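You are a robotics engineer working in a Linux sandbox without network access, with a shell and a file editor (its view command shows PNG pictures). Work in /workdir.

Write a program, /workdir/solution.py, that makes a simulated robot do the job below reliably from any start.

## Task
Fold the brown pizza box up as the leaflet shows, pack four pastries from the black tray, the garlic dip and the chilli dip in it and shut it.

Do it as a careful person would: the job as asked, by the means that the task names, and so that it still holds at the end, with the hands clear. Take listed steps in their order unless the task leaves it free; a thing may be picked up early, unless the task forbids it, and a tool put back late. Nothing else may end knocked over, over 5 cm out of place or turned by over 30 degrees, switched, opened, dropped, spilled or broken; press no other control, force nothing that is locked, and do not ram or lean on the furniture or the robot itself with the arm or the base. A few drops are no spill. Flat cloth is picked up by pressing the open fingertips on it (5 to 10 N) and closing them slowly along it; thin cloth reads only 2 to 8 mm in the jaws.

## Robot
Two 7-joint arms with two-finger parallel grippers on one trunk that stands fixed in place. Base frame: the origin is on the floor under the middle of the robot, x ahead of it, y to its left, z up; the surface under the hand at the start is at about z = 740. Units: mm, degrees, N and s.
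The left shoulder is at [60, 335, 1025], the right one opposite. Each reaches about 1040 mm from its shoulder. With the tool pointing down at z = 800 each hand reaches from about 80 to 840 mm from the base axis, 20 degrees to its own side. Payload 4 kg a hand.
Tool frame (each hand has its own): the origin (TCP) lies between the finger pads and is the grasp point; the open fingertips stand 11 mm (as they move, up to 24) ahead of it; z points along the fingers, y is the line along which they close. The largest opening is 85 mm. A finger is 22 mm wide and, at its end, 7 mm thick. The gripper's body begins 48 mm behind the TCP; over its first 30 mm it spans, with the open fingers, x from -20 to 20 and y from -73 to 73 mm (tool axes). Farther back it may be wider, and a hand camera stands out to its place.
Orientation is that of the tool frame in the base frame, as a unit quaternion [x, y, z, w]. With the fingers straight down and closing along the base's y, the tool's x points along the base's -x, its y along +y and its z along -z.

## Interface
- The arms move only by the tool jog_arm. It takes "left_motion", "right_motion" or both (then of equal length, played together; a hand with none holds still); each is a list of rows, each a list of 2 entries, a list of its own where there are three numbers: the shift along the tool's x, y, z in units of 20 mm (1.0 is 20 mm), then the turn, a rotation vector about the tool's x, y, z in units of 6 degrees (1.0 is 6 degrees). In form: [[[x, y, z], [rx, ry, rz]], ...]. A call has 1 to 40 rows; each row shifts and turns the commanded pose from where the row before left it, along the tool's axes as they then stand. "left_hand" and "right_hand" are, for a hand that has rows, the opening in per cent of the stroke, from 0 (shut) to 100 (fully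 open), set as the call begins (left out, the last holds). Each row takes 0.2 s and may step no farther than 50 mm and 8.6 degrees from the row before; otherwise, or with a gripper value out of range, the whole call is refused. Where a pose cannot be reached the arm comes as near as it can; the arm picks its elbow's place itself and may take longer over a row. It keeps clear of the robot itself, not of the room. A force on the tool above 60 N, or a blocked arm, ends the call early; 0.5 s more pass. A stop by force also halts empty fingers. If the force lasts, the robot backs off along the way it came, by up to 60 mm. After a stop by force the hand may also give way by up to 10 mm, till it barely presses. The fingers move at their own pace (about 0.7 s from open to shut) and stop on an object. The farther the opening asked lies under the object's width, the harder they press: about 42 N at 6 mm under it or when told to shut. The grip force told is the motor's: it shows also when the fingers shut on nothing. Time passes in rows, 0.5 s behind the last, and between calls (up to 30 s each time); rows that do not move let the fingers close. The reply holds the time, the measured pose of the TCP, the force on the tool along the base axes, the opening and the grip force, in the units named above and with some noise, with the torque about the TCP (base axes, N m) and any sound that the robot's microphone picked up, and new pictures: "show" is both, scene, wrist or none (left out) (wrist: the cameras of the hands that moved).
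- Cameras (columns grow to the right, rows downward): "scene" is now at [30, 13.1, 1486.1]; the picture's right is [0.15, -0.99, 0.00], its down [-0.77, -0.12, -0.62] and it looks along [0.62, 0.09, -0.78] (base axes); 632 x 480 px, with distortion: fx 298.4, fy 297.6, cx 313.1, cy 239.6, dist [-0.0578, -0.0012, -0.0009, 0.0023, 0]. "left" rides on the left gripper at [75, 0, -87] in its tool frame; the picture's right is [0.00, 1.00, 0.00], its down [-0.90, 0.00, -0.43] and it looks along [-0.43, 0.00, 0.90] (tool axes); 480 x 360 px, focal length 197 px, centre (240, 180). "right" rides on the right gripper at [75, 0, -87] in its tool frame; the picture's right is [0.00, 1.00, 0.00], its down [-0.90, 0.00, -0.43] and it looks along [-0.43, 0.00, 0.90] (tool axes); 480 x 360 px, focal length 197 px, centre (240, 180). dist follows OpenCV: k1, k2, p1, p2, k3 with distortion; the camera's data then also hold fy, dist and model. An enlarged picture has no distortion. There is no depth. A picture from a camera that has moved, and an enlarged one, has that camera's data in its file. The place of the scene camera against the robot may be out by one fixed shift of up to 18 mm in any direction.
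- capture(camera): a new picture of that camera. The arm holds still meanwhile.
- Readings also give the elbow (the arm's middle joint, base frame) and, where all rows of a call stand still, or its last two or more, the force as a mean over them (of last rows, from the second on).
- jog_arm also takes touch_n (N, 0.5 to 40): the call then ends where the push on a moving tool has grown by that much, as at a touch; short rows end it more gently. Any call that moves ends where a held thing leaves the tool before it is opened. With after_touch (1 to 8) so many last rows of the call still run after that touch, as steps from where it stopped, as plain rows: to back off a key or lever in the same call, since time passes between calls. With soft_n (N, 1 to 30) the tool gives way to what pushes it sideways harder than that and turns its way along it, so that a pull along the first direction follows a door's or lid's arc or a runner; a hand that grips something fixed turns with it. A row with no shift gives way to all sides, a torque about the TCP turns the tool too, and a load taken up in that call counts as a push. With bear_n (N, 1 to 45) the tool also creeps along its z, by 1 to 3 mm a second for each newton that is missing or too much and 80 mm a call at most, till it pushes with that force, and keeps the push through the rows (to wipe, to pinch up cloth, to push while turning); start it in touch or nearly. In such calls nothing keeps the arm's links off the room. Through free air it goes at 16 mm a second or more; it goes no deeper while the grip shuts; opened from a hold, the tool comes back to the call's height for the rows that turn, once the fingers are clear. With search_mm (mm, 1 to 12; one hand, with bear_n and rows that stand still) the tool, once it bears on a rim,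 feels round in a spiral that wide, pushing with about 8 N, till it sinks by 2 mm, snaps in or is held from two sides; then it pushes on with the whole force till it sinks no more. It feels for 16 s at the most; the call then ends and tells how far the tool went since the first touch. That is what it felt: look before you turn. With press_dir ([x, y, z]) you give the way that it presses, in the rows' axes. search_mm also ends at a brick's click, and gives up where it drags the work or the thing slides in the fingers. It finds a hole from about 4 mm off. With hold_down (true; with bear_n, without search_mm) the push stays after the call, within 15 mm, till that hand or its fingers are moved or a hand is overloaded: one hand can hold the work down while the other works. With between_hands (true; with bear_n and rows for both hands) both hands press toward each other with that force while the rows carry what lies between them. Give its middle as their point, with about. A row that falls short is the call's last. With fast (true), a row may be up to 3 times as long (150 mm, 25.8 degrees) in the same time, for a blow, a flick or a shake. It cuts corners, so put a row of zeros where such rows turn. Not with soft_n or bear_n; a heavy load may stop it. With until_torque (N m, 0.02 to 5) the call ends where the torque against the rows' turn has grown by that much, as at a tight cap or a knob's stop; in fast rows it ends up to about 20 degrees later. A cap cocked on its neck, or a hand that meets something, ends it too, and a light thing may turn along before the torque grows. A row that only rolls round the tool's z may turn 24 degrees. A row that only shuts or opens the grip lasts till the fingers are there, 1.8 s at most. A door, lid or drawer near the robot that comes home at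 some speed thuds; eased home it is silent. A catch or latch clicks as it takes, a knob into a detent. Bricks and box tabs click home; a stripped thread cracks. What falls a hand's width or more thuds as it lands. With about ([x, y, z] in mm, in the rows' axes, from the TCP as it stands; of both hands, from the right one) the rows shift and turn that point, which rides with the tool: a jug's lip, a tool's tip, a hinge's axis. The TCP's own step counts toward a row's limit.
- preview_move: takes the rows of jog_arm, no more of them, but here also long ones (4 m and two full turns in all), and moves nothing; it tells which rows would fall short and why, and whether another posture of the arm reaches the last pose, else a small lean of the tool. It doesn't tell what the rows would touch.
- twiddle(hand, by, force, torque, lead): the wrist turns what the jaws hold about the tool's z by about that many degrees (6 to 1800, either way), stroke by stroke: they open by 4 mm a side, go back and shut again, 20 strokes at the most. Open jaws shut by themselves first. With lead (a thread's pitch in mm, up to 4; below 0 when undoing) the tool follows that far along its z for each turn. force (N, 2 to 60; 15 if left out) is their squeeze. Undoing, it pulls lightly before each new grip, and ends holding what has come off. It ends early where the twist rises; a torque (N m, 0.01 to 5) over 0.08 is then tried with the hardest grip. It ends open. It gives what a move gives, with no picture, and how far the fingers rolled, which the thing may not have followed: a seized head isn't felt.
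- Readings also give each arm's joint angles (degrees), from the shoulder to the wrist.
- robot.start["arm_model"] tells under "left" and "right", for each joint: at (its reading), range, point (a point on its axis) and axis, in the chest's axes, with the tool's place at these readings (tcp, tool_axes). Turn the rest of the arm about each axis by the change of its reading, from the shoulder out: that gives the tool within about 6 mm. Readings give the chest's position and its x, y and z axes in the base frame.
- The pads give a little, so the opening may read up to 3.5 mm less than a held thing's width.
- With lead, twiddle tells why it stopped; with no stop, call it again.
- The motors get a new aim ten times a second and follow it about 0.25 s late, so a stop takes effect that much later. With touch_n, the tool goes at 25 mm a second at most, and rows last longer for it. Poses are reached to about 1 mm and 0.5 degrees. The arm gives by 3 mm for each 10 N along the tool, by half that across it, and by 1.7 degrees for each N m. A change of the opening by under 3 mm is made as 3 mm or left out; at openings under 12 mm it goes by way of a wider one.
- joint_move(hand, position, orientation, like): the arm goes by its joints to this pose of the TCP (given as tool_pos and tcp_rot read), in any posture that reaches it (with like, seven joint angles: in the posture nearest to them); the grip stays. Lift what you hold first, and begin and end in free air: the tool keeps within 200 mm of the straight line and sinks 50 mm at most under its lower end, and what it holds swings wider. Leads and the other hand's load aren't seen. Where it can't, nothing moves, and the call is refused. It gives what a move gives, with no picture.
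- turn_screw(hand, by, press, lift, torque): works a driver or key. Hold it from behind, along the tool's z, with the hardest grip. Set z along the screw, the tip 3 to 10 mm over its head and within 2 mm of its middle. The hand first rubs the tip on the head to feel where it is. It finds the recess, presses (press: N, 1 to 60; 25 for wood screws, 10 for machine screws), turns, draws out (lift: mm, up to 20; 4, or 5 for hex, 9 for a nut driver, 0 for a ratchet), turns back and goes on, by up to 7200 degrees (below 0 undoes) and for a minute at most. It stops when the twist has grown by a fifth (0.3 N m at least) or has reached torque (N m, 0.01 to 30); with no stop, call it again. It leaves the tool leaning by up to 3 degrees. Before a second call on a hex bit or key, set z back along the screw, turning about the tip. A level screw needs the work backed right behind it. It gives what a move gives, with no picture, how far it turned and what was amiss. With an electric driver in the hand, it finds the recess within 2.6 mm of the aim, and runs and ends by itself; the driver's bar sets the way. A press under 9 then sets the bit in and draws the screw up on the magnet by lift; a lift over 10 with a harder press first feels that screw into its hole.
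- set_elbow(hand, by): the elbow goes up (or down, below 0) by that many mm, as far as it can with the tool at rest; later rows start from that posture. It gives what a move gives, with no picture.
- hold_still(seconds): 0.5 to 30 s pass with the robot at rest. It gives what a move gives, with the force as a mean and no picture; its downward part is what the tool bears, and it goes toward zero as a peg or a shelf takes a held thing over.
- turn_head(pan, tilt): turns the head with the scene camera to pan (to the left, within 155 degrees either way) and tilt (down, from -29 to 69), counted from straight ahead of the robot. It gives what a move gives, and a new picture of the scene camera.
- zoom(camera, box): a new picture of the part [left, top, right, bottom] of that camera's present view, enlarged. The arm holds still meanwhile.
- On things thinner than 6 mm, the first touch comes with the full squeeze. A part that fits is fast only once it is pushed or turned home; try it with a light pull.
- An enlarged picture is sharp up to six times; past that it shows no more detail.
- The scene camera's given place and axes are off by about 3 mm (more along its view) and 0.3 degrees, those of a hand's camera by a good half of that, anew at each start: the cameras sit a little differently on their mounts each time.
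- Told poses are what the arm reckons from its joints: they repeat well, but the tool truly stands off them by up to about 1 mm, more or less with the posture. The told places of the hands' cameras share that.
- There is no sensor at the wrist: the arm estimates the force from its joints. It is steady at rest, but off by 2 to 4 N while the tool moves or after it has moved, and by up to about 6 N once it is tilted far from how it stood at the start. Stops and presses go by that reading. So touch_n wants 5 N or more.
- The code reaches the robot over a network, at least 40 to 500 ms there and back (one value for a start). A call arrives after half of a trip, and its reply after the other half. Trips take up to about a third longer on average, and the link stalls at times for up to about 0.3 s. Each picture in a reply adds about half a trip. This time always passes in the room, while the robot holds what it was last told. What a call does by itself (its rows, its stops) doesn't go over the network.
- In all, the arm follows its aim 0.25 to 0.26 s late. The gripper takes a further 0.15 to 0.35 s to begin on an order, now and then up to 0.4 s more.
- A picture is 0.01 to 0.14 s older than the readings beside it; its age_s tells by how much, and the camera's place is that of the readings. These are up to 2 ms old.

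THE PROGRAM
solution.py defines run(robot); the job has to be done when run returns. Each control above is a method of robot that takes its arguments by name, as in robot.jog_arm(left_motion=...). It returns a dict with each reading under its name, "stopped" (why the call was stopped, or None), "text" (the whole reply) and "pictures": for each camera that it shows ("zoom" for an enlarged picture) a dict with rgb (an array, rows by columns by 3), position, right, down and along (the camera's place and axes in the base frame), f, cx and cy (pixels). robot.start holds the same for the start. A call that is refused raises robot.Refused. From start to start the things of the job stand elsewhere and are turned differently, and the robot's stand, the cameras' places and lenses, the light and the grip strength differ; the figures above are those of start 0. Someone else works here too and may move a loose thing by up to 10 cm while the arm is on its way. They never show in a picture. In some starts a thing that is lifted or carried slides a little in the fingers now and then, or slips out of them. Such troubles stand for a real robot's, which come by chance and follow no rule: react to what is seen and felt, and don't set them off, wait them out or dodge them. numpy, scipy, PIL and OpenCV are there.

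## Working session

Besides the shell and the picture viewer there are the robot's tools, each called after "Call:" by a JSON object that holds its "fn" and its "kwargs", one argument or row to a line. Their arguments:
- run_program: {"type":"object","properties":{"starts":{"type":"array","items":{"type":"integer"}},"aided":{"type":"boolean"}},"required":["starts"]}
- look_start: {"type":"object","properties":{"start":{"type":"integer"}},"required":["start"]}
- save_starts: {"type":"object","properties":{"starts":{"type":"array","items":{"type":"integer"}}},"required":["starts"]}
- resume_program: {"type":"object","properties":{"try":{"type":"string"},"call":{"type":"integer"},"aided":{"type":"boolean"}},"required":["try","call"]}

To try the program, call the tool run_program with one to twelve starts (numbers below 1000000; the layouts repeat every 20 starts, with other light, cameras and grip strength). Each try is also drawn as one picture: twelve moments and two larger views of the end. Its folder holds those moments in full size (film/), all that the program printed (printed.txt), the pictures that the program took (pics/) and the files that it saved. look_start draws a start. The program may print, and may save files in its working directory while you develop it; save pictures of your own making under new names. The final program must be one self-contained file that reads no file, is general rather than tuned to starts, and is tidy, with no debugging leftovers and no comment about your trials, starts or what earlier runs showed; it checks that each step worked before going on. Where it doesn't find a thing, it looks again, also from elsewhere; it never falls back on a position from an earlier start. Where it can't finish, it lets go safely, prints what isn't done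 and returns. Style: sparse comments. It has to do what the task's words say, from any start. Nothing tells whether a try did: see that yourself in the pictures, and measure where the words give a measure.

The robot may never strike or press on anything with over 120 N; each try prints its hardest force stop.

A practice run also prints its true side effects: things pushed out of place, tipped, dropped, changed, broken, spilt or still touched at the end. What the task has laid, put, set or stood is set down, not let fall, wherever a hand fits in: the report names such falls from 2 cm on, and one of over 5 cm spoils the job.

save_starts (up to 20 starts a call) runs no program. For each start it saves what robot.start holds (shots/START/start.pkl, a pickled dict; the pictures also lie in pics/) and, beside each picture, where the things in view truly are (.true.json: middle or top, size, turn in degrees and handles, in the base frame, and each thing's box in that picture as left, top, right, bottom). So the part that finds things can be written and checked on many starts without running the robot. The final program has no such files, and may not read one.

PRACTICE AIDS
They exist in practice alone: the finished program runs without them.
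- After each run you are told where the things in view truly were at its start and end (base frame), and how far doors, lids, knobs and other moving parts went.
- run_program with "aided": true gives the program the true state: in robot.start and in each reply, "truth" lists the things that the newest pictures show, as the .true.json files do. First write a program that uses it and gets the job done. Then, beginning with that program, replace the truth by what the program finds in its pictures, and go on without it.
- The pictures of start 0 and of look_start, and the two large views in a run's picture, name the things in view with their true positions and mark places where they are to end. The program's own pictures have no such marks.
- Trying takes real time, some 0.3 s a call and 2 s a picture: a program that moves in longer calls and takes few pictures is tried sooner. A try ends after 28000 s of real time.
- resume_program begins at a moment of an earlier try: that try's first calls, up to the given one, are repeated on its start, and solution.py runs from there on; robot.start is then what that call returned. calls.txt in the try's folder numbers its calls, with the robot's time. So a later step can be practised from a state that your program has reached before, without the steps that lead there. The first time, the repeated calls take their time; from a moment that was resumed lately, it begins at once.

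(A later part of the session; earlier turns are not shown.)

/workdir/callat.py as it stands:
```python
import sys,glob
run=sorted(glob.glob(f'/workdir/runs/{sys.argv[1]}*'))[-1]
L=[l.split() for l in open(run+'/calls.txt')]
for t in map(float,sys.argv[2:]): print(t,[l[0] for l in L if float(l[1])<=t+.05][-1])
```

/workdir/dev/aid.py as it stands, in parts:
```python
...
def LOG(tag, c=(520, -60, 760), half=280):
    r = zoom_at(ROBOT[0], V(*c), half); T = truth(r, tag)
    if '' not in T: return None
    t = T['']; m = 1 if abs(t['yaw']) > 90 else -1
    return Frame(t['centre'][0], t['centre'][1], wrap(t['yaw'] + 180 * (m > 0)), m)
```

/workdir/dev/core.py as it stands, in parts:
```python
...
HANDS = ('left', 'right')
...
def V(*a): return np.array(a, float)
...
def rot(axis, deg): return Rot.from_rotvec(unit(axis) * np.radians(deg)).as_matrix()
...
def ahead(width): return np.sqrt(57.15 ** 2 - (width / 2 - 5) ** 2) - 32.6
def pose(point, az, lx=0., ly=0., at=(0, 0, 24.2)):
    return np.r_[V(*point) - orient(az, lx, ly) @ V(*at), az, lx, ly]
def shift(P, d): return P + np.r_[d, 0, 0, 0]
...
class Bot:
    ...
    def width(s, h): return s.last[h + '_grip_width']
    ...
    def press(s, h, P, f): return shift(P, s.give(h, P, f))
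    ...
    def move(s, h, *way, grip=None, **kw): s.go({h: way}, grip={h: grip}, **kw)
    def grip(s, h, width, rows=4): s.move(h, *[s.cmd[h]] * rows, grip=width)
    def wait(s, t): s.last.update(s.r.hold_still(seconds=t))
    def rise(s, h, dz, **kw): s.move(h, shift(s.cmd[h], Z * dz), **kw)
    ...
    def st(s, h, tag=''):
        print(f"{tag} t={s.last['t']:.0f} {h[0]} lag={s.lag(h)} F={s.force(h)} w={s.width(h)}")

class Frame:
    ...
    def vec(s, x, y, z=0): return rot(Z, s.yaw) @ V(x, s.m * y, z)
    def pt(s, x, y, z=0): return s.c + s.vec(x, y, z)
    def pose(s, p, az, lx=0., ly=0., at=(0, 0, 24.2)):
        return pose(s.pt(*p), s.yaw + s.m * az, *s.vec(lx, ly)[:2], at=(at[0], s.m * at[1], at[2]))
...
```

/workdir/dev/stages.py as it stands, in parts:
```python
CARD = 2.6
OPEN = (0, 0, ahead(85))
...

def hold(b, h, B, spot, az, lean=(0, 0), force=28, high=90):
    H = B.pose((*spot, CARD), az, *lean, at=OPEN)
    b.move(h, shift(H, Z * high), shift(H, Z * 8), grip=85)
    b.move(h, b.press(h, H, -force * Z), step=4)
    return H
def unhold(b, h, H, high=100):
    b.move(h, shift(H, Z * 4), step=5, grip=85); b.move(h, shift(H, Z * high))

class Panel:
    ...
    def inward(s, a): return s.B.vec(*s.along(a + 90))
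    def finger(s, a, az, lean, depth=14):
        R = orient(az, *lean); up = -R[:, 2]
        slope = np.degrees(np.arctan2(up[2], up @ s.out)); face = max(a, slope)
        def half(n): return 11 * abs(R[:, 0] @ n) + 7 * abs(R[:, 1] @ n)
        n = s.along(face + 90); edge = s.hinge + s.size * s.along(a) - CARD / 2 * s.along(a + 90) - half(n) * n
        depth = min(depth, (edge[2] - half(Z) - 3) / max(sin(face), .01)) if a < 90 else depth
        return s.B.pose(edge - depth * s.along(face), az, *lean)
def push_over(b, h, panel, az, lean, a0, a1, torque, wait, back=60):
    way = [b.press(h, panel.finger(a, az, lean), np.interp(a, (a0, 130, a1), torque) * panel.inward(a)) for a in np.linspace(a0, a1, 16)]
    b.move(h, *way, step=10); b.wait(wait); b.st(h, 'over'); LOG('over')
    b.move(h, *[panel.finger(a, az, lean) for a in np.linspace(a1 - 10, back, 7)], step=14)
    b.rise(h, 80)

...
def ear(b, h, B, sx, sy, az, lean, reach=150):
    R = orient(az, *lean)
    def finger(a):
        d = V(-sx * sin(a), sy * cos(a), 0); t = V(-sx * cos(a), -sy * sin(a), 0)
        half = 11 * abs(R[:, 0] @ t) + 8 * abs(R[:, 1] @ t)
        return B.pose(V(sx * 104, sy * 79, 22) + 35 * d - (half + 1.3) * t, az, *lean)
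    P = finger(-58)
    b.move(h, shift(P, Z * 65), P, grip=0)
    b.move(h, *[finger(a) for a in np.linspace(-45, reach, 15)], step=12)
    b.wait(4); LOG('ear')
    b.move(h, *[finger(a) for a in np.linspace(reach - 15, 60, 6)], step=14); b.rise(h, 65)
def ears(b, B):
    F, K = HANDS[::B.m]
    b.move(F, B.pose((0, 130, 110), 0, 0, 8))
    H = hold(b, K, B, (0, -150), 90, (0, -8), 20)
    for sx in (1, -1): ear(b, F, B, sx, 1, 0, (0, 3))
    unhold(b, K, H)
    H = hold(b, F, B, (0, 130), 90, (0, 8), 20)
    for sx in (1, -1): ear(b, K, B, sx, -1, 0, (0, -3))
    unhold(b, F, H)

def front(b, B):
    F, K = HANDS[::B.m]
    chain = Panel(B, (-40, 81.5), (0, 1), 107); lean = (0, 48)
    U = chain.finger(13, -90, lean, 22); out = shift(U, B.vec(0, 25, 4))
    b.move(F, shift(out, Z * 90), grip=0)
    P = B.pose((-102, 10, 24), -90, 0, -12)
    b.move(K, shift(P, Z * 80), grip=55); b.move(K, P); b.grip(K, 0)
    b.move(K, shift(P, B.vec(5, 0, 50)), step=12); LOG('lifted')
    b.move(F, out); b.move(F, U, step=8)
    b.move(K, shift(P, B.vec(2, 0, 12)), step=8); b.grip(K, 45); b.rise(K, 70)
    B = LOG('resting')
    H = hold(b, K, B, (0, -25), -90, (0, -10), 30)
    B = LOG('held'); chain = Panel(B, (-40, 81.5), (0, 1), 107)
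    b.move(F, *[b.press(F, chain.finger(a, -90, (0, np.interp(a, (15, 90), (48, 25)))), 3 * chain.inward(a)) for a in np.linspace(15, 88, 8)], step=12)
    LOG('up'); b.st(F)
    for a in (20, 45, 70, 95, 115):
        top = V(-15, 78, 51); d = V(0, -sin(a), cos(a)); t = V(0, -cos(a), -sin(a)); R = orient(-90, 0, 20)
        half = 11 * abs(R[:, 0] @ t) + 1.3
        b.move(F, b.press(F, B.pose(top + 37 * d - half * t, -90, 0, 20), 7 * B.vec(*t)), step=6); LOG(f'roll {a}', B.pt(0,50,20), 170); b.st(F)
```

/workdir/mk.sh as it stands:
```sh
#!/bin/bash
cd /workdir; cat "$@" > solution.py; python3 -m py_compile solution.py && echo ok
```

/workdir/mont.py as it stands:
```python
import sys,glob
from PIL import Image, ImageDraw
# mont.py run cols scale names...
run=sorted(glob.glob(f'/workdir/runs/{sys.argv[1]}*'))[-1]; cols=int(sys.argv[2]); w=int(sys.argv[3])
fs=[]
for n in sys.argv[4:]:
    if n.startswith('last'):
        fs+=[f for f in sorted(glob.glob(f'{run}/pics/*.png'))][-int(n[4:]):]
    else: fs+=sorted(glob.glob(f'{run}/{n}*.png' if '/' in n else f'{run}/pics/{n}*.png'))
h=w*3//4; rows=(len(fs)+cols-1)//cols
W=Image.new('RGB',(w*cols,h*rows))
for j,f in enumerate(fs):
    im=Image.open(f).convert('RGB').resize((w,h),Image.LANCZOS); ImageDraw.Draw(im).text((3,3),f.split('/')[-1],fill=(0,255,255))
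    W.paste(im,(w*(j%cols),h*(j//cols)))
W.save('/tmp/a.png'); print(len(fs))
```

Call:
{"fn": "resume_program", "kwargs": {
  "try": "020_start11",
  "call": 109,
  "aided": true
}}

```text
start 11: the program ran to its end; ended at 283 s after 29 calls; force stops 0; side effects: pz box is still touched; pz box inner is still touched; picture: runs/021_start11/film.png
truly, at the start (base frame, mm): brown pizza box middle [572.0, -33.0, 741.0], turned -180.0 degrees; pastry middle [529.0, 268.0, 755.0], turned -83.0 degrees; brown pizza box inside top [572.0, -35.0, 743.0], turned -180.0 degrees; pastry middle [729.0, 308.0, 755.0], turned -74.0 degrees; pastry middle [595.0, 281.0, 755.0], turned -80.0 degrees; pastry middle [662.0, 295.0, 755.0], turned -77.0 degrees; garlic dip middle [500.0, -458.0, 756.0], turned 68.0 degrees; chilli dip middle [584.0, -491.0, 756.0], turned 68.0 degrees; brown pizza box inner wall middle [571.0, 132.0, 741.0], turned to -0.0 degrees (shut 90.0, open 0.0); brown pizza box wall top middle [571.0, 103.0, 741.0], turned to -0.0 degrees (shut 90.0, open 0.0); black tray middle [629.0, 288.0, 745.0], turned -78.0 degrees; brown pizza box right front ear middle [444.0, 74.0, 741.0], turned to -0.0 degrees (shut 90.0, open 0.0); brown pizza box front wall middle [571.0, 74.0, 741.0], turned to -0.0 degrees (shut 90.0, open 0.0); brown pizza box right back ear middle [446.0, -141.0, 741.0], turned to 0.0 degrees (shut 90.0, open 0.0); brown pizza box right lid wing middle [457.0, -246.0, 741.0], turned to 0.0 degrees (shut 90.0, open 0.0); brown pizza box left front ear middle [698.0, 75.0, 741.0], turned to -0.0 degrees (shut 90.0, open 0.0)
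truly, at the end (base frame, mm): brown pizza box middle [566.0, -38.0, 741.0], turned -179.0 degrees; pastry middle [529.0, 268.0, 755.0], turned -83.0 degrees; brown pizza box inside top [566.0, -40.0, 743.0], turned -179.0 degrees; pastry middle [729.0, 308.0, 755.0], turned -74.0 degrees; pastry middle [595.0, 281.0, 755.0], turned -80.0 degrees; pastry middle [662.0, 295.0, 755.0], turned -77.0 degrees; brown pizza box inner wall middle [565.0, 12.0, 794.0], turned to 47.7 degrees (shut 90.0, open 0.0); brown pizza box wall top middle [564.0, 39.0, 795.0], turned to 47.6 degrees (shut 90.0, open 0.0); brown pizza box front wall middle [564.0, 43.0, 767.0], turned to 91.8 degrees (shut 90.0, open 0.0); brown pizza box right front ear middle [488.0, 30.0, 770.0], turned to 107.1 degrees (shut 90.0, open 0.0); brown pizza box back wall middle [568.0, -145.0, 741.0], turned to 0.0 degrees (shut 90.0, open 0.0); brown pizza box right back ear middle [491.0, -119.0, 770.0], turned to 87.4 degrees (shut 90.0, open 0.0); brown pizza box left back ear middle [643.0, -118.0, 770.0], turned to 84.0 degrees (shut 90.0, open 0.0); brown pizza box left front ear middle [640.0, 35.0, 770.0], turned to 102.0 degrees (shut 90.0, open 0.0); brown pizza box right side middle [461.0, -40.0, 767.0], turned to 83.8 degrees (shut 90.0, open 0.0); brown pizza box left side middle [670.0, -36.0, 767.0], turned to 83.1 degrees (shut 90.0, open 0.0)
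truly, parts that move: brown pizza box inner wall turns from 90 (shut) to 0 (open) degrees: -0 at the start, -0 to 47.7 on the way, 47.7 at the end; brown pizza box wall top turns from 90 (shut) to 0 (open) degrees: -0 at the start, -0.1 to 56.5 on the way, 47.6 at the end; brown pizza box right front ear turns from 90 (shut) to 0 (open) degrees: -0 at the start, -63.8 to 139.4 on the way, 107.1 at the end; brown pizza box front wall turns from 90 (shut) to 0 (open) degrees: -0 at the start, -0.6 to 92.1 on the way, 91.8 at the end; brown pizza box right back ear turns from 90 (shut) to 0 (open) degrees: 0 at the start, -62.7 to 152.1 on the way, 87.4 at the end; brown pizza box right lid wing turns from 90 (shut) to 0 (open) degrees: 0 at the start, 0 to 1.4 on the way, 1.4 at the end; brown pizza box left front ear turns from 90 (shut) to 0 (open) degrees: -0 at the start, -36.4 to 147.1 on the way, 102 at the end; brown pizza box back wall turns from 90 (shut) to 0 (open) degrees: -0 at the start, -0.1 to 14.8 on the way, 0 at the end
   T start ([563.0, -36.0, 742.0], -179.0, 0) Rs=85 Rfe=80 Lfe=85 Rbe=88 fw=-0 wt=-0 iw=0 bw=-0
   T lifted ([566.0, -36.0, 770.0], -179.0, 12) Rs=78 Rfe=80 Rbe=88 fw=-0 wt=-0 iw=0 bw=-0
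   T resting ([566.0, -38.0, 748.0], -179.0, 3) Rs=87 Rfe=80 Lfe=85 Rbe=87 fw=3 wt=2 iw=2
   T held ([565.0, -38.0, 741.0], -179.0, 0) Rs=87 Ls=81 Rbe=87 Lbe=84 fw=9 wt=4 iw=4 bw=0
   T up ([566.0, -38.0, 741.0], -179.0, 0) Rs=84 Rfe=89 Rbe=87 Lbe=84 fw=84 wt=7 iw=6 bw=0
 t=276 l lag=[ 0.8 -0.9  0.2] F=[-2.2  1.8  0.9] w=0.0
   T roll 20 ([566.0, -38.0, 741.0], -179.0, 0) Rs=84 Rfe=104 Rbe=87 Lbe=84 fw=92 wt=15 iw=12 bw=0
 t=278 l lag=[-0.   1.2  0.6] F=[-2.9  1.6  2.4] w=0.0
   T roll 45 ([566.0, -38.0, 741.0], -179.0, 0) Rs=84 Rfe=107 Rbe=87 Lbe=84 fw=92 wt=39 iw=13 bw=0
 t=279 l lag=[ 1.3  1.4 -0.1] F=[-0.7  3.6  1.7] w=0.0
   T roll 70 ([566.0, -38.0, 741.0], -179.0, 0) Rs=84 Rfe=109 Rbe=87 Lbe=84 fw=92 wt=56 iw=14 bw=0
 t=281 l lag=[1.3 3.4 5.3] F=[-5.5  7.9  9.6] w=0.0
   T roll 95 ([566.0, -38.0, 741.0], -179.0, 0) Rfe=108 Lfe=102 Rbe=87 Lbe=84 fw=92 wt=49 iw=40 bw=0
 t=282 l lag=[ 1.6  2.3 11.7] F=[-6.9 10.3 19. ] w=0.0
   T roll 115 ([566.0, -38.0, 741.0], -179.0, 0) Rfe=107 Lfe=102 Rbe=87 Lbe=84 fw=92 wt=48 iw=48 bw=0
 t=283 l lag=[ 1.3  0.9 19.6] F=[-9.7 10.7 32.8] w=0.0
T 283.1
```

```bash
cd /workdir; python3 mont.py 021 3 560 last3; python3 callat.py 021 276 281
```

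```text
3
276.0 128
281.0 134
```

View /tmp/a.png

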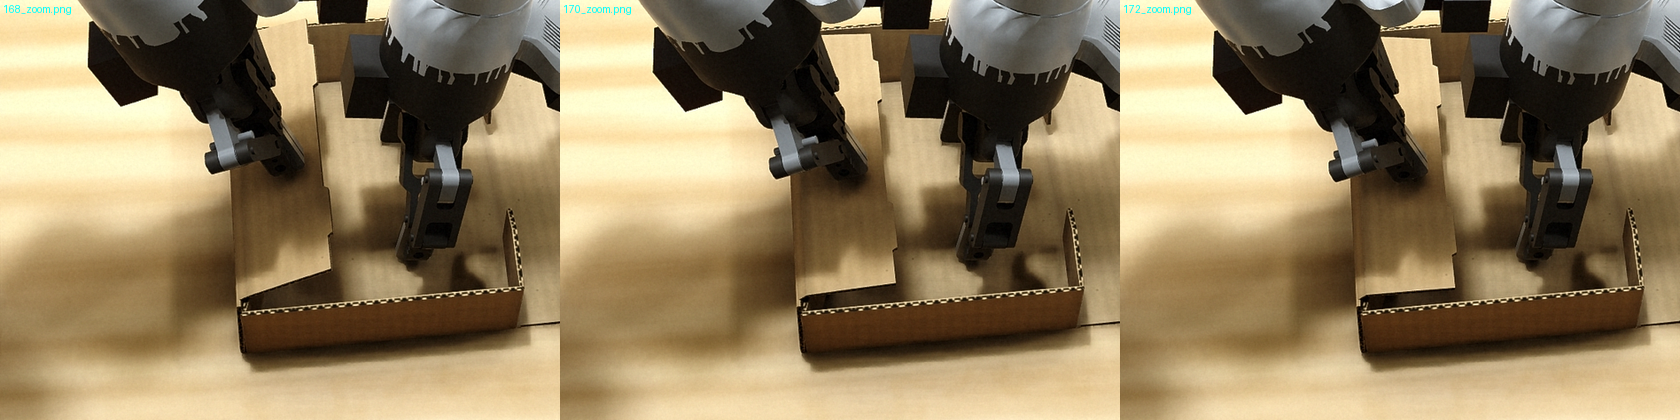

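```bash
cd /workdir
python3 - <<'E'
s=open('/workdir/dev/stages.py').read()
s=s[:s.index("    b.move(F, *[b.press(F, chain.finger(a, -90, (0, np.interp")]
s+='''    b.move(F, *[b.press(F, chain.finger(a, np.interp(a, (30, 80), (-90, 0)), (0, np.interp(a, (15, 88), (48, 12)))), 3 * chain.inward(a)) for a in np.linspace(15, 88, 10)], step=12)
    LOG('up'); b.st(F)
    w = 38
    def jaws(y, z, lean=0): return B.pose((0, y, z), 0, 0, lean, at=(0, w / 2 + 3.5, ahead(w)))
    b.move(F, jaws(108, 95, 8)); b.grip(F, w); b.move(F, jaws(88, 95, 8), step=8)
    near = lambda tag: (LOG(tag, B.pt(0, 50, 20), 170), b.st(F))
    for y, z, lean, f in ((70, 93, 6, (-5, -2)), (54, 83, 3, (-4, -4)), (45, 68, 0, (-1, -6)), (43, 54, 0, (0, -8)), (43, 38, 0, (3, -7)), (43, 14, 0, (5, -4))):
        b.move(F, b.press(F, jaws(y, z, lean), B.vec(0, *f)), step=6); near(f'roll {z}')
    unhold(b, K, H)
    b.grip(F, 0, 6); near('squeezed'); print(b.last['text'][-200:])
    b.grip(F, 30); b.rise(F, 80); near('free')
'''
s=s.replace("for sx in (1, -1): ear(b, F, B, sx, 1, 0, (0, 3))","for sx in (1, -1): ear(b, F, B, sx, 1, 0, (0, 3), 124)")
s=s.replace("b.wait(4); LOG('ear')","b.wait(4)")
s=s.replace("for a in np.linspace(reach - 15, 60, 6)]","for a in np.linspace(reach - 15, 50, 6)]")
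open('/workdir/dev/stages.py','w').write(s)
E
cat > dev/m.py <<'E'
def main(robot):
    b = Bot(robot); edge = 405
    B = LOG('start')
    ears(b, B)
    B = LOG('done'); print('T', b.last['t'])
    front(b, B)
    print('T', b.last['t'])
E
./mk.sh dev/core.py dev/aid.py dev/stages.py dev/m.py
```

```text
ok
```

Call:
{"fn": "resume_program", "kwargs": {
  "try": "020_start11",
  "call": 75,
  "aided": true
}}

```text
start 11: the program ran to its end; ended at 300 s after 71 calls; force stops 0; side effects: pz box front is still touched; pz box inner is still touched; picture: runs/022_start11/film.png
truly, at the start (base frame, mm): brown pizza box middle [572.0, -33.0, 741.0], turned -180.0 degrees; pastry middle [529.0, 268.0, 755.0], turned -83.0 degrees; brown pizza box inside top [572.0, -35.0, 743.0], turned -180.0 degrees; pastry middle [729.0, 308.0, 755.0], turned -74.0 degrees; pastry middle [595.0, 281.0, 755.0], turned -80.0 degrees; pastry middle [662.0, 295.0, 755.0], turned -77.0 degrees; garlic dip middle [500.0, -458.0, 756.0], turned 68.0 degrees; chilli dip middle [584.0, -491.0, 756.0], turned 68.0 degrees; brown pizza box inner wall middle [571.0, 132.0, 741.0], turned to -0.0 degrees (shut 90.0, open 0.0); brown pizza box wall top middle [571.0, 103.0, 741.0], turned to -0.0 degrees (shut 90.0, open 0.0); black tray middle [629.0, 288.0, 745.0], turned -78.0 degrees; brown pizza box right front ear middle [444.0, 74.0, 741.0], turned to -0.0 degrees (shut 90.0, open 0.0); brown pizza box front wall middle [571.0, 74.0, 741.0], turned to -0.0 degrees (shut 90.0, open 0.0); brown pizza box right back ear middle [446.0, -141.0, 741.0], turned to 0.0 degrees (shut 90.0, open 0.0); brown pizza box right lid wing middle [457.0, -246.0, 741.0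], turned to 0.0 degrees (shut 90.0, open 0.0); brown pizza box left front ear middle [698.0, 75.0, 741.0], turned to -0.0 degrees (shut 90.0, open 0.0)
truly, at the end (base frame, mm): brown pizza box middle [562.0, -32.0, 802.0], turned -179.0 degrees; pastry middle [529.0, 268.0, 755.0], turned -83.0 degrees; brown pizza box inside top [562.0, -34.0, 803.0], turned -179.0 degrees; pastry middle [729.0, 308.0, 755.0], turned -74.0 degrees; pastry middle [595.0, 281.0, 755.0], turned -80.0 degrees; pastry middle [662.0, 295.0, 755.0], turned -77.0 degrees; garlic dip middle [500.0, -458.0, 756.0], turned 68.0 degrees; chilli dip middle [584.0, -491.0, 756.0], turned 68.0 degrees; brown pizza box inner wall middle [562.0, 23.0, 845.0], turned to 64.6 degrees (shut 90.0, open 0.0); brown pizza box front wall middle [561.0, 44.0, 844.0], turned to 87.7 degrees (shut 90.0, open 0.0); brown pizza box wall top middle [561.0, 36.0, 869.0], turned to 84.2 degrees (shut 90.0, open 0.0); brown pizza box right front ear middle [489.0, 39.0, 843.0], turned to 89.5 degrees (shut 90.0, open 0.0); brown pizza box left back ear middle [637.0, -115.0, 809.0], turned to 85.1 degrees (shut 90.0, open 0.0); brown pizza box right back ear middle [491.0, -116.0, 810.0], turned to 87.0 degrees (shut 90.0, open 0.0); brown pizza box back wall middle [564.0, -137.0, 780.0], turned to 1.2 degrees (shut 90.0, open 0.0); brown pizza box left side middle [664.0, -36.0, 827.0], turned to 90.4 degrees (shut 90.0, open 0.0)
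truly, parts that move: brown pizza box inner wall turns from 90 (shut) to 0 (open) degrees: -0 at the start, -0 to 74.3 on the way, 64.6 at the end; brown pizza box wall top turns from 90 (shut) to 0 (open) degrees: -0 at the start, -0.1 to 98.1 on the way, 84.2 at the end; brown pizza box right front ear turns from 90 (shut) to 0 (open) degrees: -0 at the start, -66.9 to 120.3 on the way, 89.5 at the end; brown pizza box front wall turns from 90 (shut) to 0 (open) degrees: -0 at the start, -0.9 to 93.5 on the way, 87.7 at the end; brown pizza box right back ear turns from 90 (shut) to 0 (open) degrees: 0 at the start, -63.1 to 150.9 on the way, 87 at the end; brown pizza box right lid wing turns from 90 (shut) to 0 (open) degrees: 0 at the start, 0 to 1.4 on the way, 1.4 at the end; brown pizza box left front ear turns from 90 (shut) to 0 (open) degrees: -0 at the start, -36.4 to 129.5 on the way, 89.5 at the end; brown pizza box back wall turns from 90 (shut) to 0 (open) degrees: -0 at the start, -0.1 to 15 on the way, 1.2 at the end
   T start ([564.0, -35.0, 742.0], -180.0, 0) Rs=93 Ls=88 Rfe=-37 Lfe=-18 Rbe=-35 fw=0 wt=-0 bw=0
   T done ([562.0, -36.0, 742.0], -179.0, 0) Rs=85 Rfe=68 Lfe=74 Rbe=87 fw=-0 wt=-0 iw=0 bw=-0
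T 243.2
   T lifted ([564.0, -36.0, 771.0], -179.0, 12) Rs=78 Rfe=68 Rbe=87 fw=-0 wt=-0 iw=0 bw=-0
   T resting ([564.0, -37.0, 748.0], -179.0, 3) Rs=87 Rfe=68 Lfe=74 Rbe=87 fw=3 wt=2 iw=2
   T held ([564.0, -37.0, 741.0], -179.0, 0) Rs=87 Ls=82 Rbe=87 Lbe=85 fw=9 wt=4 iw=4 bw=0
   T up ([564.0, -38.0, 741.0], -179.0, 0) Rs=77 Rfe=88 Rbe=87 Lbe=85 fw=84 wt=7 iw=6 bw=0
 t=277 l lag=[1.5 0.3 0.7] F=[0.9 2.  1.3] w=0.0
   T roll 93 ([564.0, -38.0, 741.0], -179.0, 0) Rs=77 Ls=78 Rbe=87 Lbe=85 fw=92 wt=11 iw=10 bw=0
 t=283 l lag=[1.5 1.8 0. ] F=[2.5 3.1 3. ] w=38.0
   T roll 83 ([564.0, -38.0, 741.0], -179.0, 0) Rfe=105 Lfe=106 Rbe=87 Lbe=85 fw=94 wt=26 iw=14 bw=0
 t=284 l lag=[ 2.  -0.1  2.3] F=[-1.   0.6  5.3] w=38.7
   T roll 68 ([564.0, -38.0, 741.0], -179.0, 0) Rfe=105 Lfe=106 Rbe=87 Lbe=85 fw=93 wt=48 iw=13 bw=0
 t=286 l lag=[ 1.7 -2.7  4.7] F=[ 0.3 -1.4  7.1] w=39.5
   T roll 54 ([564.0, -38.0, 741.0], -179.0, 0) Rfe=104 Lfe=104 Rbe=87 Lbe=85 fw=92 wt=64 iw=15 bw=0
 t=287 l lag=[ 2.1 -2.  10.1] F=[-1.3  2.7 13.9] w=40.0
   !! hands clear by 8
   T roll 38 ([564.0, -38.0, 741.0], -179.0, 0) Rfe=90 Lfe=93 Rbe=87 Lbe=85 fw=90 wt=98 iw=15 bw=0
 t=288 l lag=[ 1.8 -0.1  7.6] F=[-2.6  3.6 13. ] w=39.5
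   !! hands clear by 5
   T roll 14 ([564.0, -38.0, 741.0], -179.0, 0) Rfe=90 Lfe=90 Rbe=87 Lbe=85 fw=90 wt=98 iw=44 bw=0
 t=290 l lag=[ 4.4  0.8 11.2] F=[ 0.  7. 15.] w=40.0
   !! hands clear by 4
   T squeezed ([563.0, -41.0, 742.0], -179.0, 0) Rs=90 Ls=90 Rfe=90 Lfe=90 Lbe=85 fw=89 wt=89 iw=74
 t=296 l lag=[ 1.7 -0.5  1.7] F=[-1.3  0.7  5.7] w=22.1
]
left joints allow a turn about the tool's z of: [240.0, -180.0]
chest position: [0.1, 0.1, 1024.9]
chest axes: [[1.0, 0.0, 0.0001], [0.0, 1.0, 0.0], [-0.0001, 0.0, 1.0]]
head pan, tilt: [-5.0, 50.0]
   T free ([562.0, -31.0, 802.0], -179.0, 12) Rfe=90 Lfe=90 Rbe=87 Lbe=85 fw=88 wt=84 iw=65 bw=1
 t=300 l lag=[ 0.9  0.2 -0.2] F=[-0.9 -1.8  0.3] w=30.4
T 299.8
```

```bash
cd /workdir; python3 callat.py 022 243.2 277 290 296; tail -12 runs/022_start11/calls.txt | tr '\n' ';'
cat > dev/m.py <<'E'
def main(robot):
    b = Bot(robot); F, K = HANDS
    B = LOG('start'); near = lambda tag: (LOG(tag, B.pt(0, 50, 20), 170), b.st(F), print(b.last['left_finger_force'], b.last['left_tool_pos']))
    b.grip(F, 30); b.move(F, shift(b.cmd[F], -Z * 6), step=2); near('lower')
    for i in range(3):
        b.grip(F, 0, 6); near('squeezed')
        if b.width(F) < 14: break
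        b.grip(F, b.width(F) + 4)
    b.grip(F, 45); b.rise(F, 80); near('free')
E
./mk.sh dev/core.py dev/aid.py dev/stages.py dev/m.py
```

```text
243.2 106
277.0 124
290.0 139
296.0 141
135 287.1 s zoom;136 288.3 s jog_arm;137 288.4 s zoom;138 289.9 s jog_arm;139 289.9 s zoom;140 291.8 s jog_arm;141 293.0 s jog_arm;142 296.5 s jog_arm;143 296.6 s zoom;144 298.8 s jog_arm;145 299.8 s jog_arm;146 299.9 s zoom;ok
```

Call:
{"fn": "resume_program", "kwargs": {
  "try": "022_start11",
  "call": 142,
  "aided": true
}}

```text
start 11: the program ran to its end; ended at 310 s after 13 calls; force stops 0; side effects: none; picture: runs/023_start11/film.png
truly, at the start (base frame, mm): brown pizza box middle [572.0, -33.0, 741.0], turned -180.0 degrees; pastry middle [529.0, 268.0, 755.0], turned -83.0 degrees; brown pizza box inside top [572.0, -35.0, 743.0], turned -180.0 degrees; pastry middle [729.0, 308.0, 755.0], turned -74.0 degrees; pastry middle [595.0, 281.0, 755.0], turned -80.0 degrees; pastry middle [662.0, 295.0, 755.0], turned -77.0 degrees; garlic dip middle [500.0, -458.0, 756.0], turned 68.0 degrees; chilli dip middle [584.0, -491.0, 756.0], turned 68.0 degrees; brown pizza box inner wall middle [571.0, 132.0, 741.0], turned to -0.0 degrees (shut 90.0, open 0.0); brown pizza box wall top middle [571.0, 103.0, 741.0], turned to -0.0 degrees (shut 90.0, open 0.0); black tray middle [629.0, 288.0, 745.0], turned -78.0 degrees; brown pizza box right front ear middle [444.0, 74.0, 741.0], turned to -0.0 degrees (shut 90.0, open 0.0); brown pizza box front wall middle [571.0, 74.0, 741.0], turned to -0.0 degrees (shut 90.0, open 0.0); brown pizza box right back ear middle [446.0, -141.0, 741.0], turned to 0.0 degrees (shut 90.0, open 0.0); brown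 pizza box right lid wing middle [457.0, -246.0, 741.0], turned to 0.0 degrees (shut 90.0, open 0.0); brown pizza box left front ear middle [698.0, 75.0, 741.0], turned to -0.0 degrees (shut 90.0, open 0.0)
truly, at the end (base frame, mm): brown pizza box middle [563.0, -46.0, 742.0], turned -179.0 degrees; pastry middle [529.0, 268.0, 755.0], turned -83.0 degrees; brown pizza box inside top [563.0, -48.0, 743.0], turned -179.0 degrees; pastry middle [729.0, 308.0, 755.0], turned -74.0 degrees; pastry middle [595.0, 281.0, 755.0], turned -80.0 degrees; pastry middle [662.0, 295.0, 755.0], turned -77.0 degrees; garlic dip middle [500.0, -458.0, 756.0], turned 68.0 degrees; chilli dip middle [584.0, -491.0, 756.0], turned 68.0 degrees; brown pizza box wall top middle [562.0, 33.0, 793.0], turned to 78.1 degrees (shut 90.0, open 0.0); brown pizza box inner wall middle [562.0, 29.0, 769.0], turned to 100.9 degrees (shut 90.0, open 0.0); brown pizza box front wall middle [562.0, 36.0, 767.0], turned to 89.6 degrees (shut 90.0, open 0.0); brown pizza box right front ear middle [490.0, 32.0, 767.0], turned to 89.6 degrees (shut 90.0, open 0.0); brown pizza box right back ear middle [492.0, -127.0, 767.0], turned to 86.8 degrees (shut 90.0, open 0.0); brown pizza box left back ear middle [637.0, -125.0, 767.0], turned to 84.9 degrees (shut 90.0, open 0.0); brown pizza box left side middle [665.0, -44.0, 767.0], turned to 90.3 degrees (shut 90.0, open 0.0); brown pizza box right side middle [462.0, -47.0, 767.0], turned to 90.0 degrees (shut 90.0, open 0.0)
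truly, parts that move: brown pizza box inner wall turns from 90 (shut) to 0 (open) degrees: -0 at the start, -0 to 109 on the way, 100.9 at the end; brown pizza box wall top turns from 90 (shut) to 0 (open) degrees: -0 at the start, -0.1 to 98.1 on the way, 78.1 at the end; brown pizza box right front ear turns from 90 (shut) to 0 (open) degrees: -0 at the start, -37 to 120.3 on the way, 89.6 at the end; brown pizza box front wall turns from 90 (shut) to 0 (open) degrees: -0 at the start, -0.9 to 93.5 on the way, 89.6 at the end; brown pizza box right back ear turns from 90 (shut) to 0 (open) degrees: 0 at the start, -34.8 to 150.9 on the way, 86.8 at the end; brown pizza box right lid wing turns from 90 (shut) to 0 (open) degrees: 0 at the start, 0 to 1.4 on the way, 1.4 at the end; brown pizza box left front ear turns from 90 (shut) to 0 (open) degrees: -0 at the start, -17.6 to 129.5 on the way, 89.6 at the end; brown pizza box right side turns from 90 (shut) to 0 (open) degrees: 93 at the start, 76.9 to 93 on the way, 90 at the end
   T start ([563.0, -41.0, 741.0], -179.0, 0) Rs=90 Ls=90 Rfe=90 Rbe=87 Lbe=85 fw=89 wt=88 iw=75
   T lower ([563.0, -36.0, 741.0], -179.0, 0) Rs=90 Ls=90 Rfe=90 Rbe=87 Lbe=85 fw=88 wt=91 iw=64
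 t=300 l lag=[ 0.4  0.  -1.2] F=[-0.8 -1.1  4.2] w=30.4
2.1 [564.7, 32.7, 767.8]
   T squeezed ([563.0, -42.0, 742.0], -179.0, 0) Rs=90 Ls=90 Rfe=90 Rbe=87 Lbe=85 fw=89 wt=76 iw=95
 t=303 l lag=[ 0.1  0.3 -1.4] F=[-0.8 -0.3  1.7] w=17.9
18.3 [564.4, 33.0, 767.6]
   T squeezed ([563.0, -47.0, 742.0], -179.0, 0) Rs=90 Ls=90 Rfe=90 Rbe=87 Lbe=85 fw=90 wt=71 iw=109
 t=307 l lag=[-0.2 -0.1 -2.1] F=[ 0.4 -0.4  0.5] w=9.1
20.4 [564.1, 32.6, 766.9]
   T free ([563.0, -46.0, 742.0], -179.0, 0) Rs=90 Ls=90 Rfe=90 Rbe=87 Lbe=85 fw=90 wt=78 iw=101
 t=310 l lag=[ 0.2 -0.1 -1.5] F=[-1.5 -0.8 -0.4] w=45.2
0.2 [564.5, 32.6, 847.5]
```

```bash
cd /workdir; tail -3 runs/023_start11/calls.txt | tr '\n' ';'
cat >> dev/stages.py <<'E'

def press_top(b, B):
    F = HANDS[::B.m][0]
    for x in (-50, 50):
        P = B.pose((x, 78, 53), 90, 0, 0)
        b.move(F, shift(P, Z * 25), shift(P, Z * 5), grip=0); b.move(F, b.press(F, P, -22 * Z), step=3); b.st(F, 'top'); LOG('top', B.pt(0, 50, 20), 170)
        b.move(F, shift(P, Z * 25), step=8)
    b.rise(F, 50)

def lid_flaps(b, B, G):
    F, K = HANDS[::B.m]
    def pinch(B, roll=0, pitch=0, dz=0):
        axis = V(102.8 * np.sign(roll), 0, 0); p = axis + rot(Y, roll) @ (V(0, 78, 16) - axis)
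        p = V(0, 83, dz) + rot(X, -pitch) @ (p - V(0, 83, 0))
        return B.pose(p, 0, roll * .6, pitch)
    P = pinch(B)
    b.move(F, shift(P, Z * 70), grip=40); b.move(F, P); b.grip(F, 0); b.st(F, 'pinched')
    b.move(F, pinch(B, dz=1), pinch(G, dz=1), pinch(G), step=12, turn=3)
    B = LOG('carried')
    for sx in (1, -1):
        H = hold(b, K, G, (sx * 119, -232), 0 if sx > 0 else 180, (0, -4), 22, width=45)
        arc = [pinch(G, sx * t) for t in np.linspace(0, 48, 7)]
        b.move(F, *arc[1:], step=12); b.wait(5); LOG('rolled')
        unhold(b, K, H, 50); b.move(K, shift(H, G.vec(sx * 20, -30, 130)))
        b.move(F, *arc[-2::-1], step=12)
    B = LOG('wings')
    flap = Panel(B, (0, -286), (0, -1), 42); lean = (0, -42)
    U = flap.finger(32, 90, lean, 20); out = shift(U, B.vec(0, -22, 3))
    b.move(K, shift(out, Z * 130), grip=0)
    b.move(F, pinch(G, pitch=7), step=5, turn=2); LOG('tilted')
    b.move(K, out); b.move(K, U, step=8)
    b.move(F, pinch(G, pitch=3), step=5, turn=2); b.grip(F, 40); b.rise(F, 90)
    H = hold(b, F, B, (0, -190), 90, (0, 10), 34, high=100)
    B = LOG('held')
    push_over(b, K, Panel(B, (0, -286), (0, -1), 42), 90, lean, 35, 168, (7, 9, 10), 8, 70)
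    for sx in (1, -1):
        wing = Panel(B, (sx * 97, -238), (sx, 0), 42); lean = (sx * 12, -20); az = 90 + sx * 90
        P = shift(wing.finger(20, az, lean), B.vec(sx * 12, 0))
        b.move(K, shift(P, Z * 80), P)
        push_over(b, K, wing, az, lean, 20, 156, (1, 8, 9), 8, 60)
    unhold(b, F, H)
E
python3 - <<'E'
s=open('/workdir/dev/stages.py').read()
s=s.replace("""def hold(b, h, B, spot, az, lean=(0, 0), force=28, high=90):
    H = B.pose((*spot, CARD), az, *lean, at=OPEN)
    b.move(h, shift(H, Z * high), shift(H, Z * 8), grip=85)""","""def hold(b, h, B, spot, az, lean=(0, 0), force=28, high=90, width=85):
    H = B.pose((*spot, CARD), az, *lean, at=(0, 0, ahead(width)))
    b.move(h, shift(H, Z * high), grip=width); b.move(h, shift(H, Z * 8))""")
s=s.replace("step=5, grip=85); b.move(h, shift(H, Z * high))","step=5); b.move(h, shift(H, Z * high))")
open('/workdir/dev/stages.py','w').write(s)
E
cat > dev/m.py <<'E'
def main(robot):
    b = Bot(robot); F, K = HANDS
    B = LOG('start')
    b.move(K, B.pose((0, -230, 150), 0, 0, 0))
    press_top(b, B); B = LOG('pressed'); print('T', b.last['t'])
    lid_flaps(b, B, Frame(540, B.c[1] + 70, 0, 1))
    LOG('done'); print('T', b.last['t'])
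E
./mk.sh dev/core.py dev/aid.py dev/stages.py dev/m.py
```

```text
153 309.3 s jog_arm;154 310.3 s jog_arm;155 310.4 s zoom;ok
```

Call:
{"fn": "resume_program", "kwargs": {
  "try": "023_start11",
  "call": 154,
  "aided": true
}}

```text
start 11: the program ran to its end; ended at 475 s after 73 calls; force stops 0; side effects: none; picture: runs/024_start11/film.png
truly, at the start (base frame, mm): brown pizza box middle [572.0, -33.0, 741.0], turned -180.0 degrees; pastry middle [529.0, 268.0, 755.0], turned -83.0 degrees; brown pizza box inside top [572.0, -35.0, 743.0], turned -180.0 degrees; pastry middle [729.0, 308.0, 755.0], turned -74.0 degrees; pastry middle [595.0, 281.0, 755.0], turned -80.0 degrees; pastry middle [662.0, 295.0, 755.0], turned -77.0 degrees; garlic dip middle [500.0, -458.0, 756.0], turned 68.0 degrees; chilli dip middle [584.0, -491.0, 756.0], turned 68.0 degrees; brown pizza box inner wall middle [571.0, 132.0, 741.0], turned to -0.0 degrees (shut 90.0, open 0.0); brown pizza box wall top middle [571.0, 103.0, 741.0], turned to -0.0 degrees (shut 90.0, open 0.0); black tray middle [629.0, 288.0, 745.0], turned -78.0 degrees; brown pizza box right front ear middle [444.0, 74.0, 741.0], turned to -0.0 degrees (shut 90.0, open 0.0); brown pizza box front wall middle [571.0, 74.0, 741.0], turned to -0.0 degrees (shut 90.0, open 0.0); brown pizza box right back ear middle [446.0, -141.0, 741.0], turned to 0.0 degrees (shut 90.0, open 0.0); brown pizza box right lid wing middle [457.0, -246.0, 741.0], turned to 0.0 degrees (shut 90.0, open 0.0); brown pizza box left front ear middle [698.0, 75.0, 741.0], turned to -0.0 degrees (shut 90.0, open 0.0)
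truly, at the end (base frame, mm): brown pizza box middle [544.0, 34.0, 742.0], turned -179.0 degrees; pastry middle [529.0, 268.0, 755.0], turned -83.0 degrees; brown pizza box inside top [544.0, 32.0, 743.0], turned -179.0 degrees; pastry middle [729.0, 308.0, 755.0], turned -74.0 degrees; pastry middle [595.0, 281.0, 755.0], turned -80.0 degrees; pastry middle [662.0, 295.0, 755.0], turned -77.0 degrees; garlic dip middle [500.0, -458.0, 756.0], turned 68.0 degrees; brown pizza box lid middle [546.0, -175.0, 741.0], turned to 0.0 degrees (shut 90.0, open 0.0); brown pizza box right lid wing middle [450.0, -180.0, 761.0], turned to 92.3 degrees (shut 90.0, open 0.0); brown pizza box lid flap middle [547.0, -247.0, 762.0], turned to 102.8 degrees (shut 90.0, open 0.0); brown pizza box left lid wing middle [643.0, -178.0, 761.0], turned to 90.3 degrees (shut 90.0, open 0.0); brown pizza box back wall middle [545.0, -73.0, 742.0], turned to -0.0 degrees (shut 90.0, open 0.0); brown pizza box left back ear middle [618.0, -46.0, 767.0], turned to 84.9 degrees (shut 90.0, open 0.0); brown pizza box right back ear middle [472.0, -47.0, 767.0], turned to 86.8 degrees (shut 90.0, open 0.0); brown pizza box left side middle [645.0, 35.0, 767.0], turned to 90.2 degrees (shut 90.0, open 0.0); brown pizza box right side middle [442.0, 33.0, 767.0], turned to 90.0 degrees (shut 90.0, open 0.0)
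truly, parts that move: brown pizza box inner wall turns from 90 (shut) to 0 (open) degrees: -0 at the start, -0 to 109 on the way, 92.7 at the end; brown pizza box wall top turns from 90 (shut) to 0 (open) degrees: -0 at the start, -0 to 90.7 on the way, 86.5 at the end; brown pizza box right front ear turns from 90 (shut) to 0 (open) degrees: -0 at the start, -0 to 90 on the way, 89.6 at the end; brown pizza box front wall turns from 90 (shut) to 0 (open) degrees: -0 at the start, -0 to 90.5 on the way, 89.5 at the end; brown pizza box right back ear turns from 90 (shut) to 0 (open) degrees: 0 at the start, 0 to 87 on the way, 86.8 at the end; brown pizza box right lid wing turns from 90 (shut) to 0 (open) degrees: 0 at the start, 0 to 155.4 on the way, 92.3 at the end; brown pizza box left front ear turns from 90 (shut) to 0 (open) degrees: -0 at the start, -0 to -0 on the way, -0 at the end; brown pizza box left side turns from 90 (shut) to 0 (open) degrees: 90.4 at the start, 90.2 to 90.4 on the way, 90.2 at the end
   T start ([563.0, -46.0, 742.0], -179.0, 0) Rs=90 Ls=90 Rbe=87 Lbe=85 fw=90 wt=78 iw=101 bw=-0
   >> heard: click, click
top t=320 l lag=[ 2.8 -3.3 14.3] F=[-2.7 -1.3 22.4] w=0.0
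   T top ([563.0, -46.0, 742.0], -179.0, 0) Rs=90 Ls=90 Rfe=90 Rbe=87 fw=90 wt=88 iw=91 lid=0
top t=326 l lag=[ 3.3 -3.  17. ] F=[-2.7 -0.3 22.1] w=0.0
   T top ([563.0, -45.0, 742.0], -179.0, 0) Rs=90 Ls=90 Rfe=90 Lbe=85 fw=90 wt=88 iw=91 lid=0
   T pressed ([563.0, -45.0, 742.0], -179.0, 0) Ls=90 Lbe=85 fw=89 wt=88 iw=91 lid=0 flap=0 Lw=0
T 328.8
pinched t=335 l lag=[-0.3 -0.8  1.4] F=[-1.1  0.5  1.1] w=9.6
   T carried ([541.0, 23.0, 742.0], -180.0, 0) Rs=90 Ls=90 Rbe=87 Lbe=85 fw=90 wt=88 iw=92 flap=0
   T rolled ([570.0, 26.0, 809.0], 179.0, 30) Rs=90 Ls=90 fw=89 wt=86 iw=93 lid=9 flap=0 Lw=29
   >> stopped in row 5 (right hand): the held thing left the tool; the commanded pose is now the measured one
   T rolled ([508.0, 29.0, 809.0], -179.0, 29) Rs=90 Ls=90 fw=89 wt=85 iw=94 lid=11 flap=0 Rw=28
   >> stopped in row 3 (right hand): the held thing left the tool; the commanded pose is now the measured one
   T wings ([541.0, 29.0, 742.0], -179.0, 0) Rs=90 Ls=90 Rbe=87 Lbe=85 fw=90 wt=87 iw=94 Rw=13
   T tilted ([542.0, 30.0, 750.0], -179.0, 6) Rs=90 Ls=90 Rbe=87 Lbe=85 fw=90 wt=87 iw=94 flap=0
   T held ([542.0, 33.0, 742.0], -180.0, 0) Rbe=87 Lbe=85 bw=-0 lid=0 flap=25 Rw=13 Lw=14
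over t=422 r lag=[-0.2 -1.9  2.7] F=[-3.4 -4.7  9.6] w=0.0
   T over ([542.0, 33.0, 742.0], -180.0, 0) Ls=90 Rbe=87 Lbe=85 bw=-0 lid=0 flap=172 Rw=13 Lw=14
over t=443 r lag=[ 6.8 -1.3  4.8] F=[8.4 0.8 8.7] w=0.0
   T over ([542.0, 33.0, 742.0], -180.0, 0) Ls=90 Rbe=87 Lbe=85 bw=-0 lid=0 flap=103 Rw=13 Lw=152
   !! hands clear by -1
over t=468 r lag=[-1.3 -0.4 -1.7] F=[-5.  -1.9  2.5] w=0.0
   T over ([546.0, 35.0, 742.0], -179.0, 0) Rs=90 Rbe=87 Lbe=85 bw=-0 lid=0 flap=103 Rw=155 Lw=90
   T done ([544.0, 34.0, 742.0], -179.0, 0) Ls=90 Rbe=87 Lbe=85 bw=-0 lid=0 flap=103 Rw=92 Lw=90
T 475.0
```

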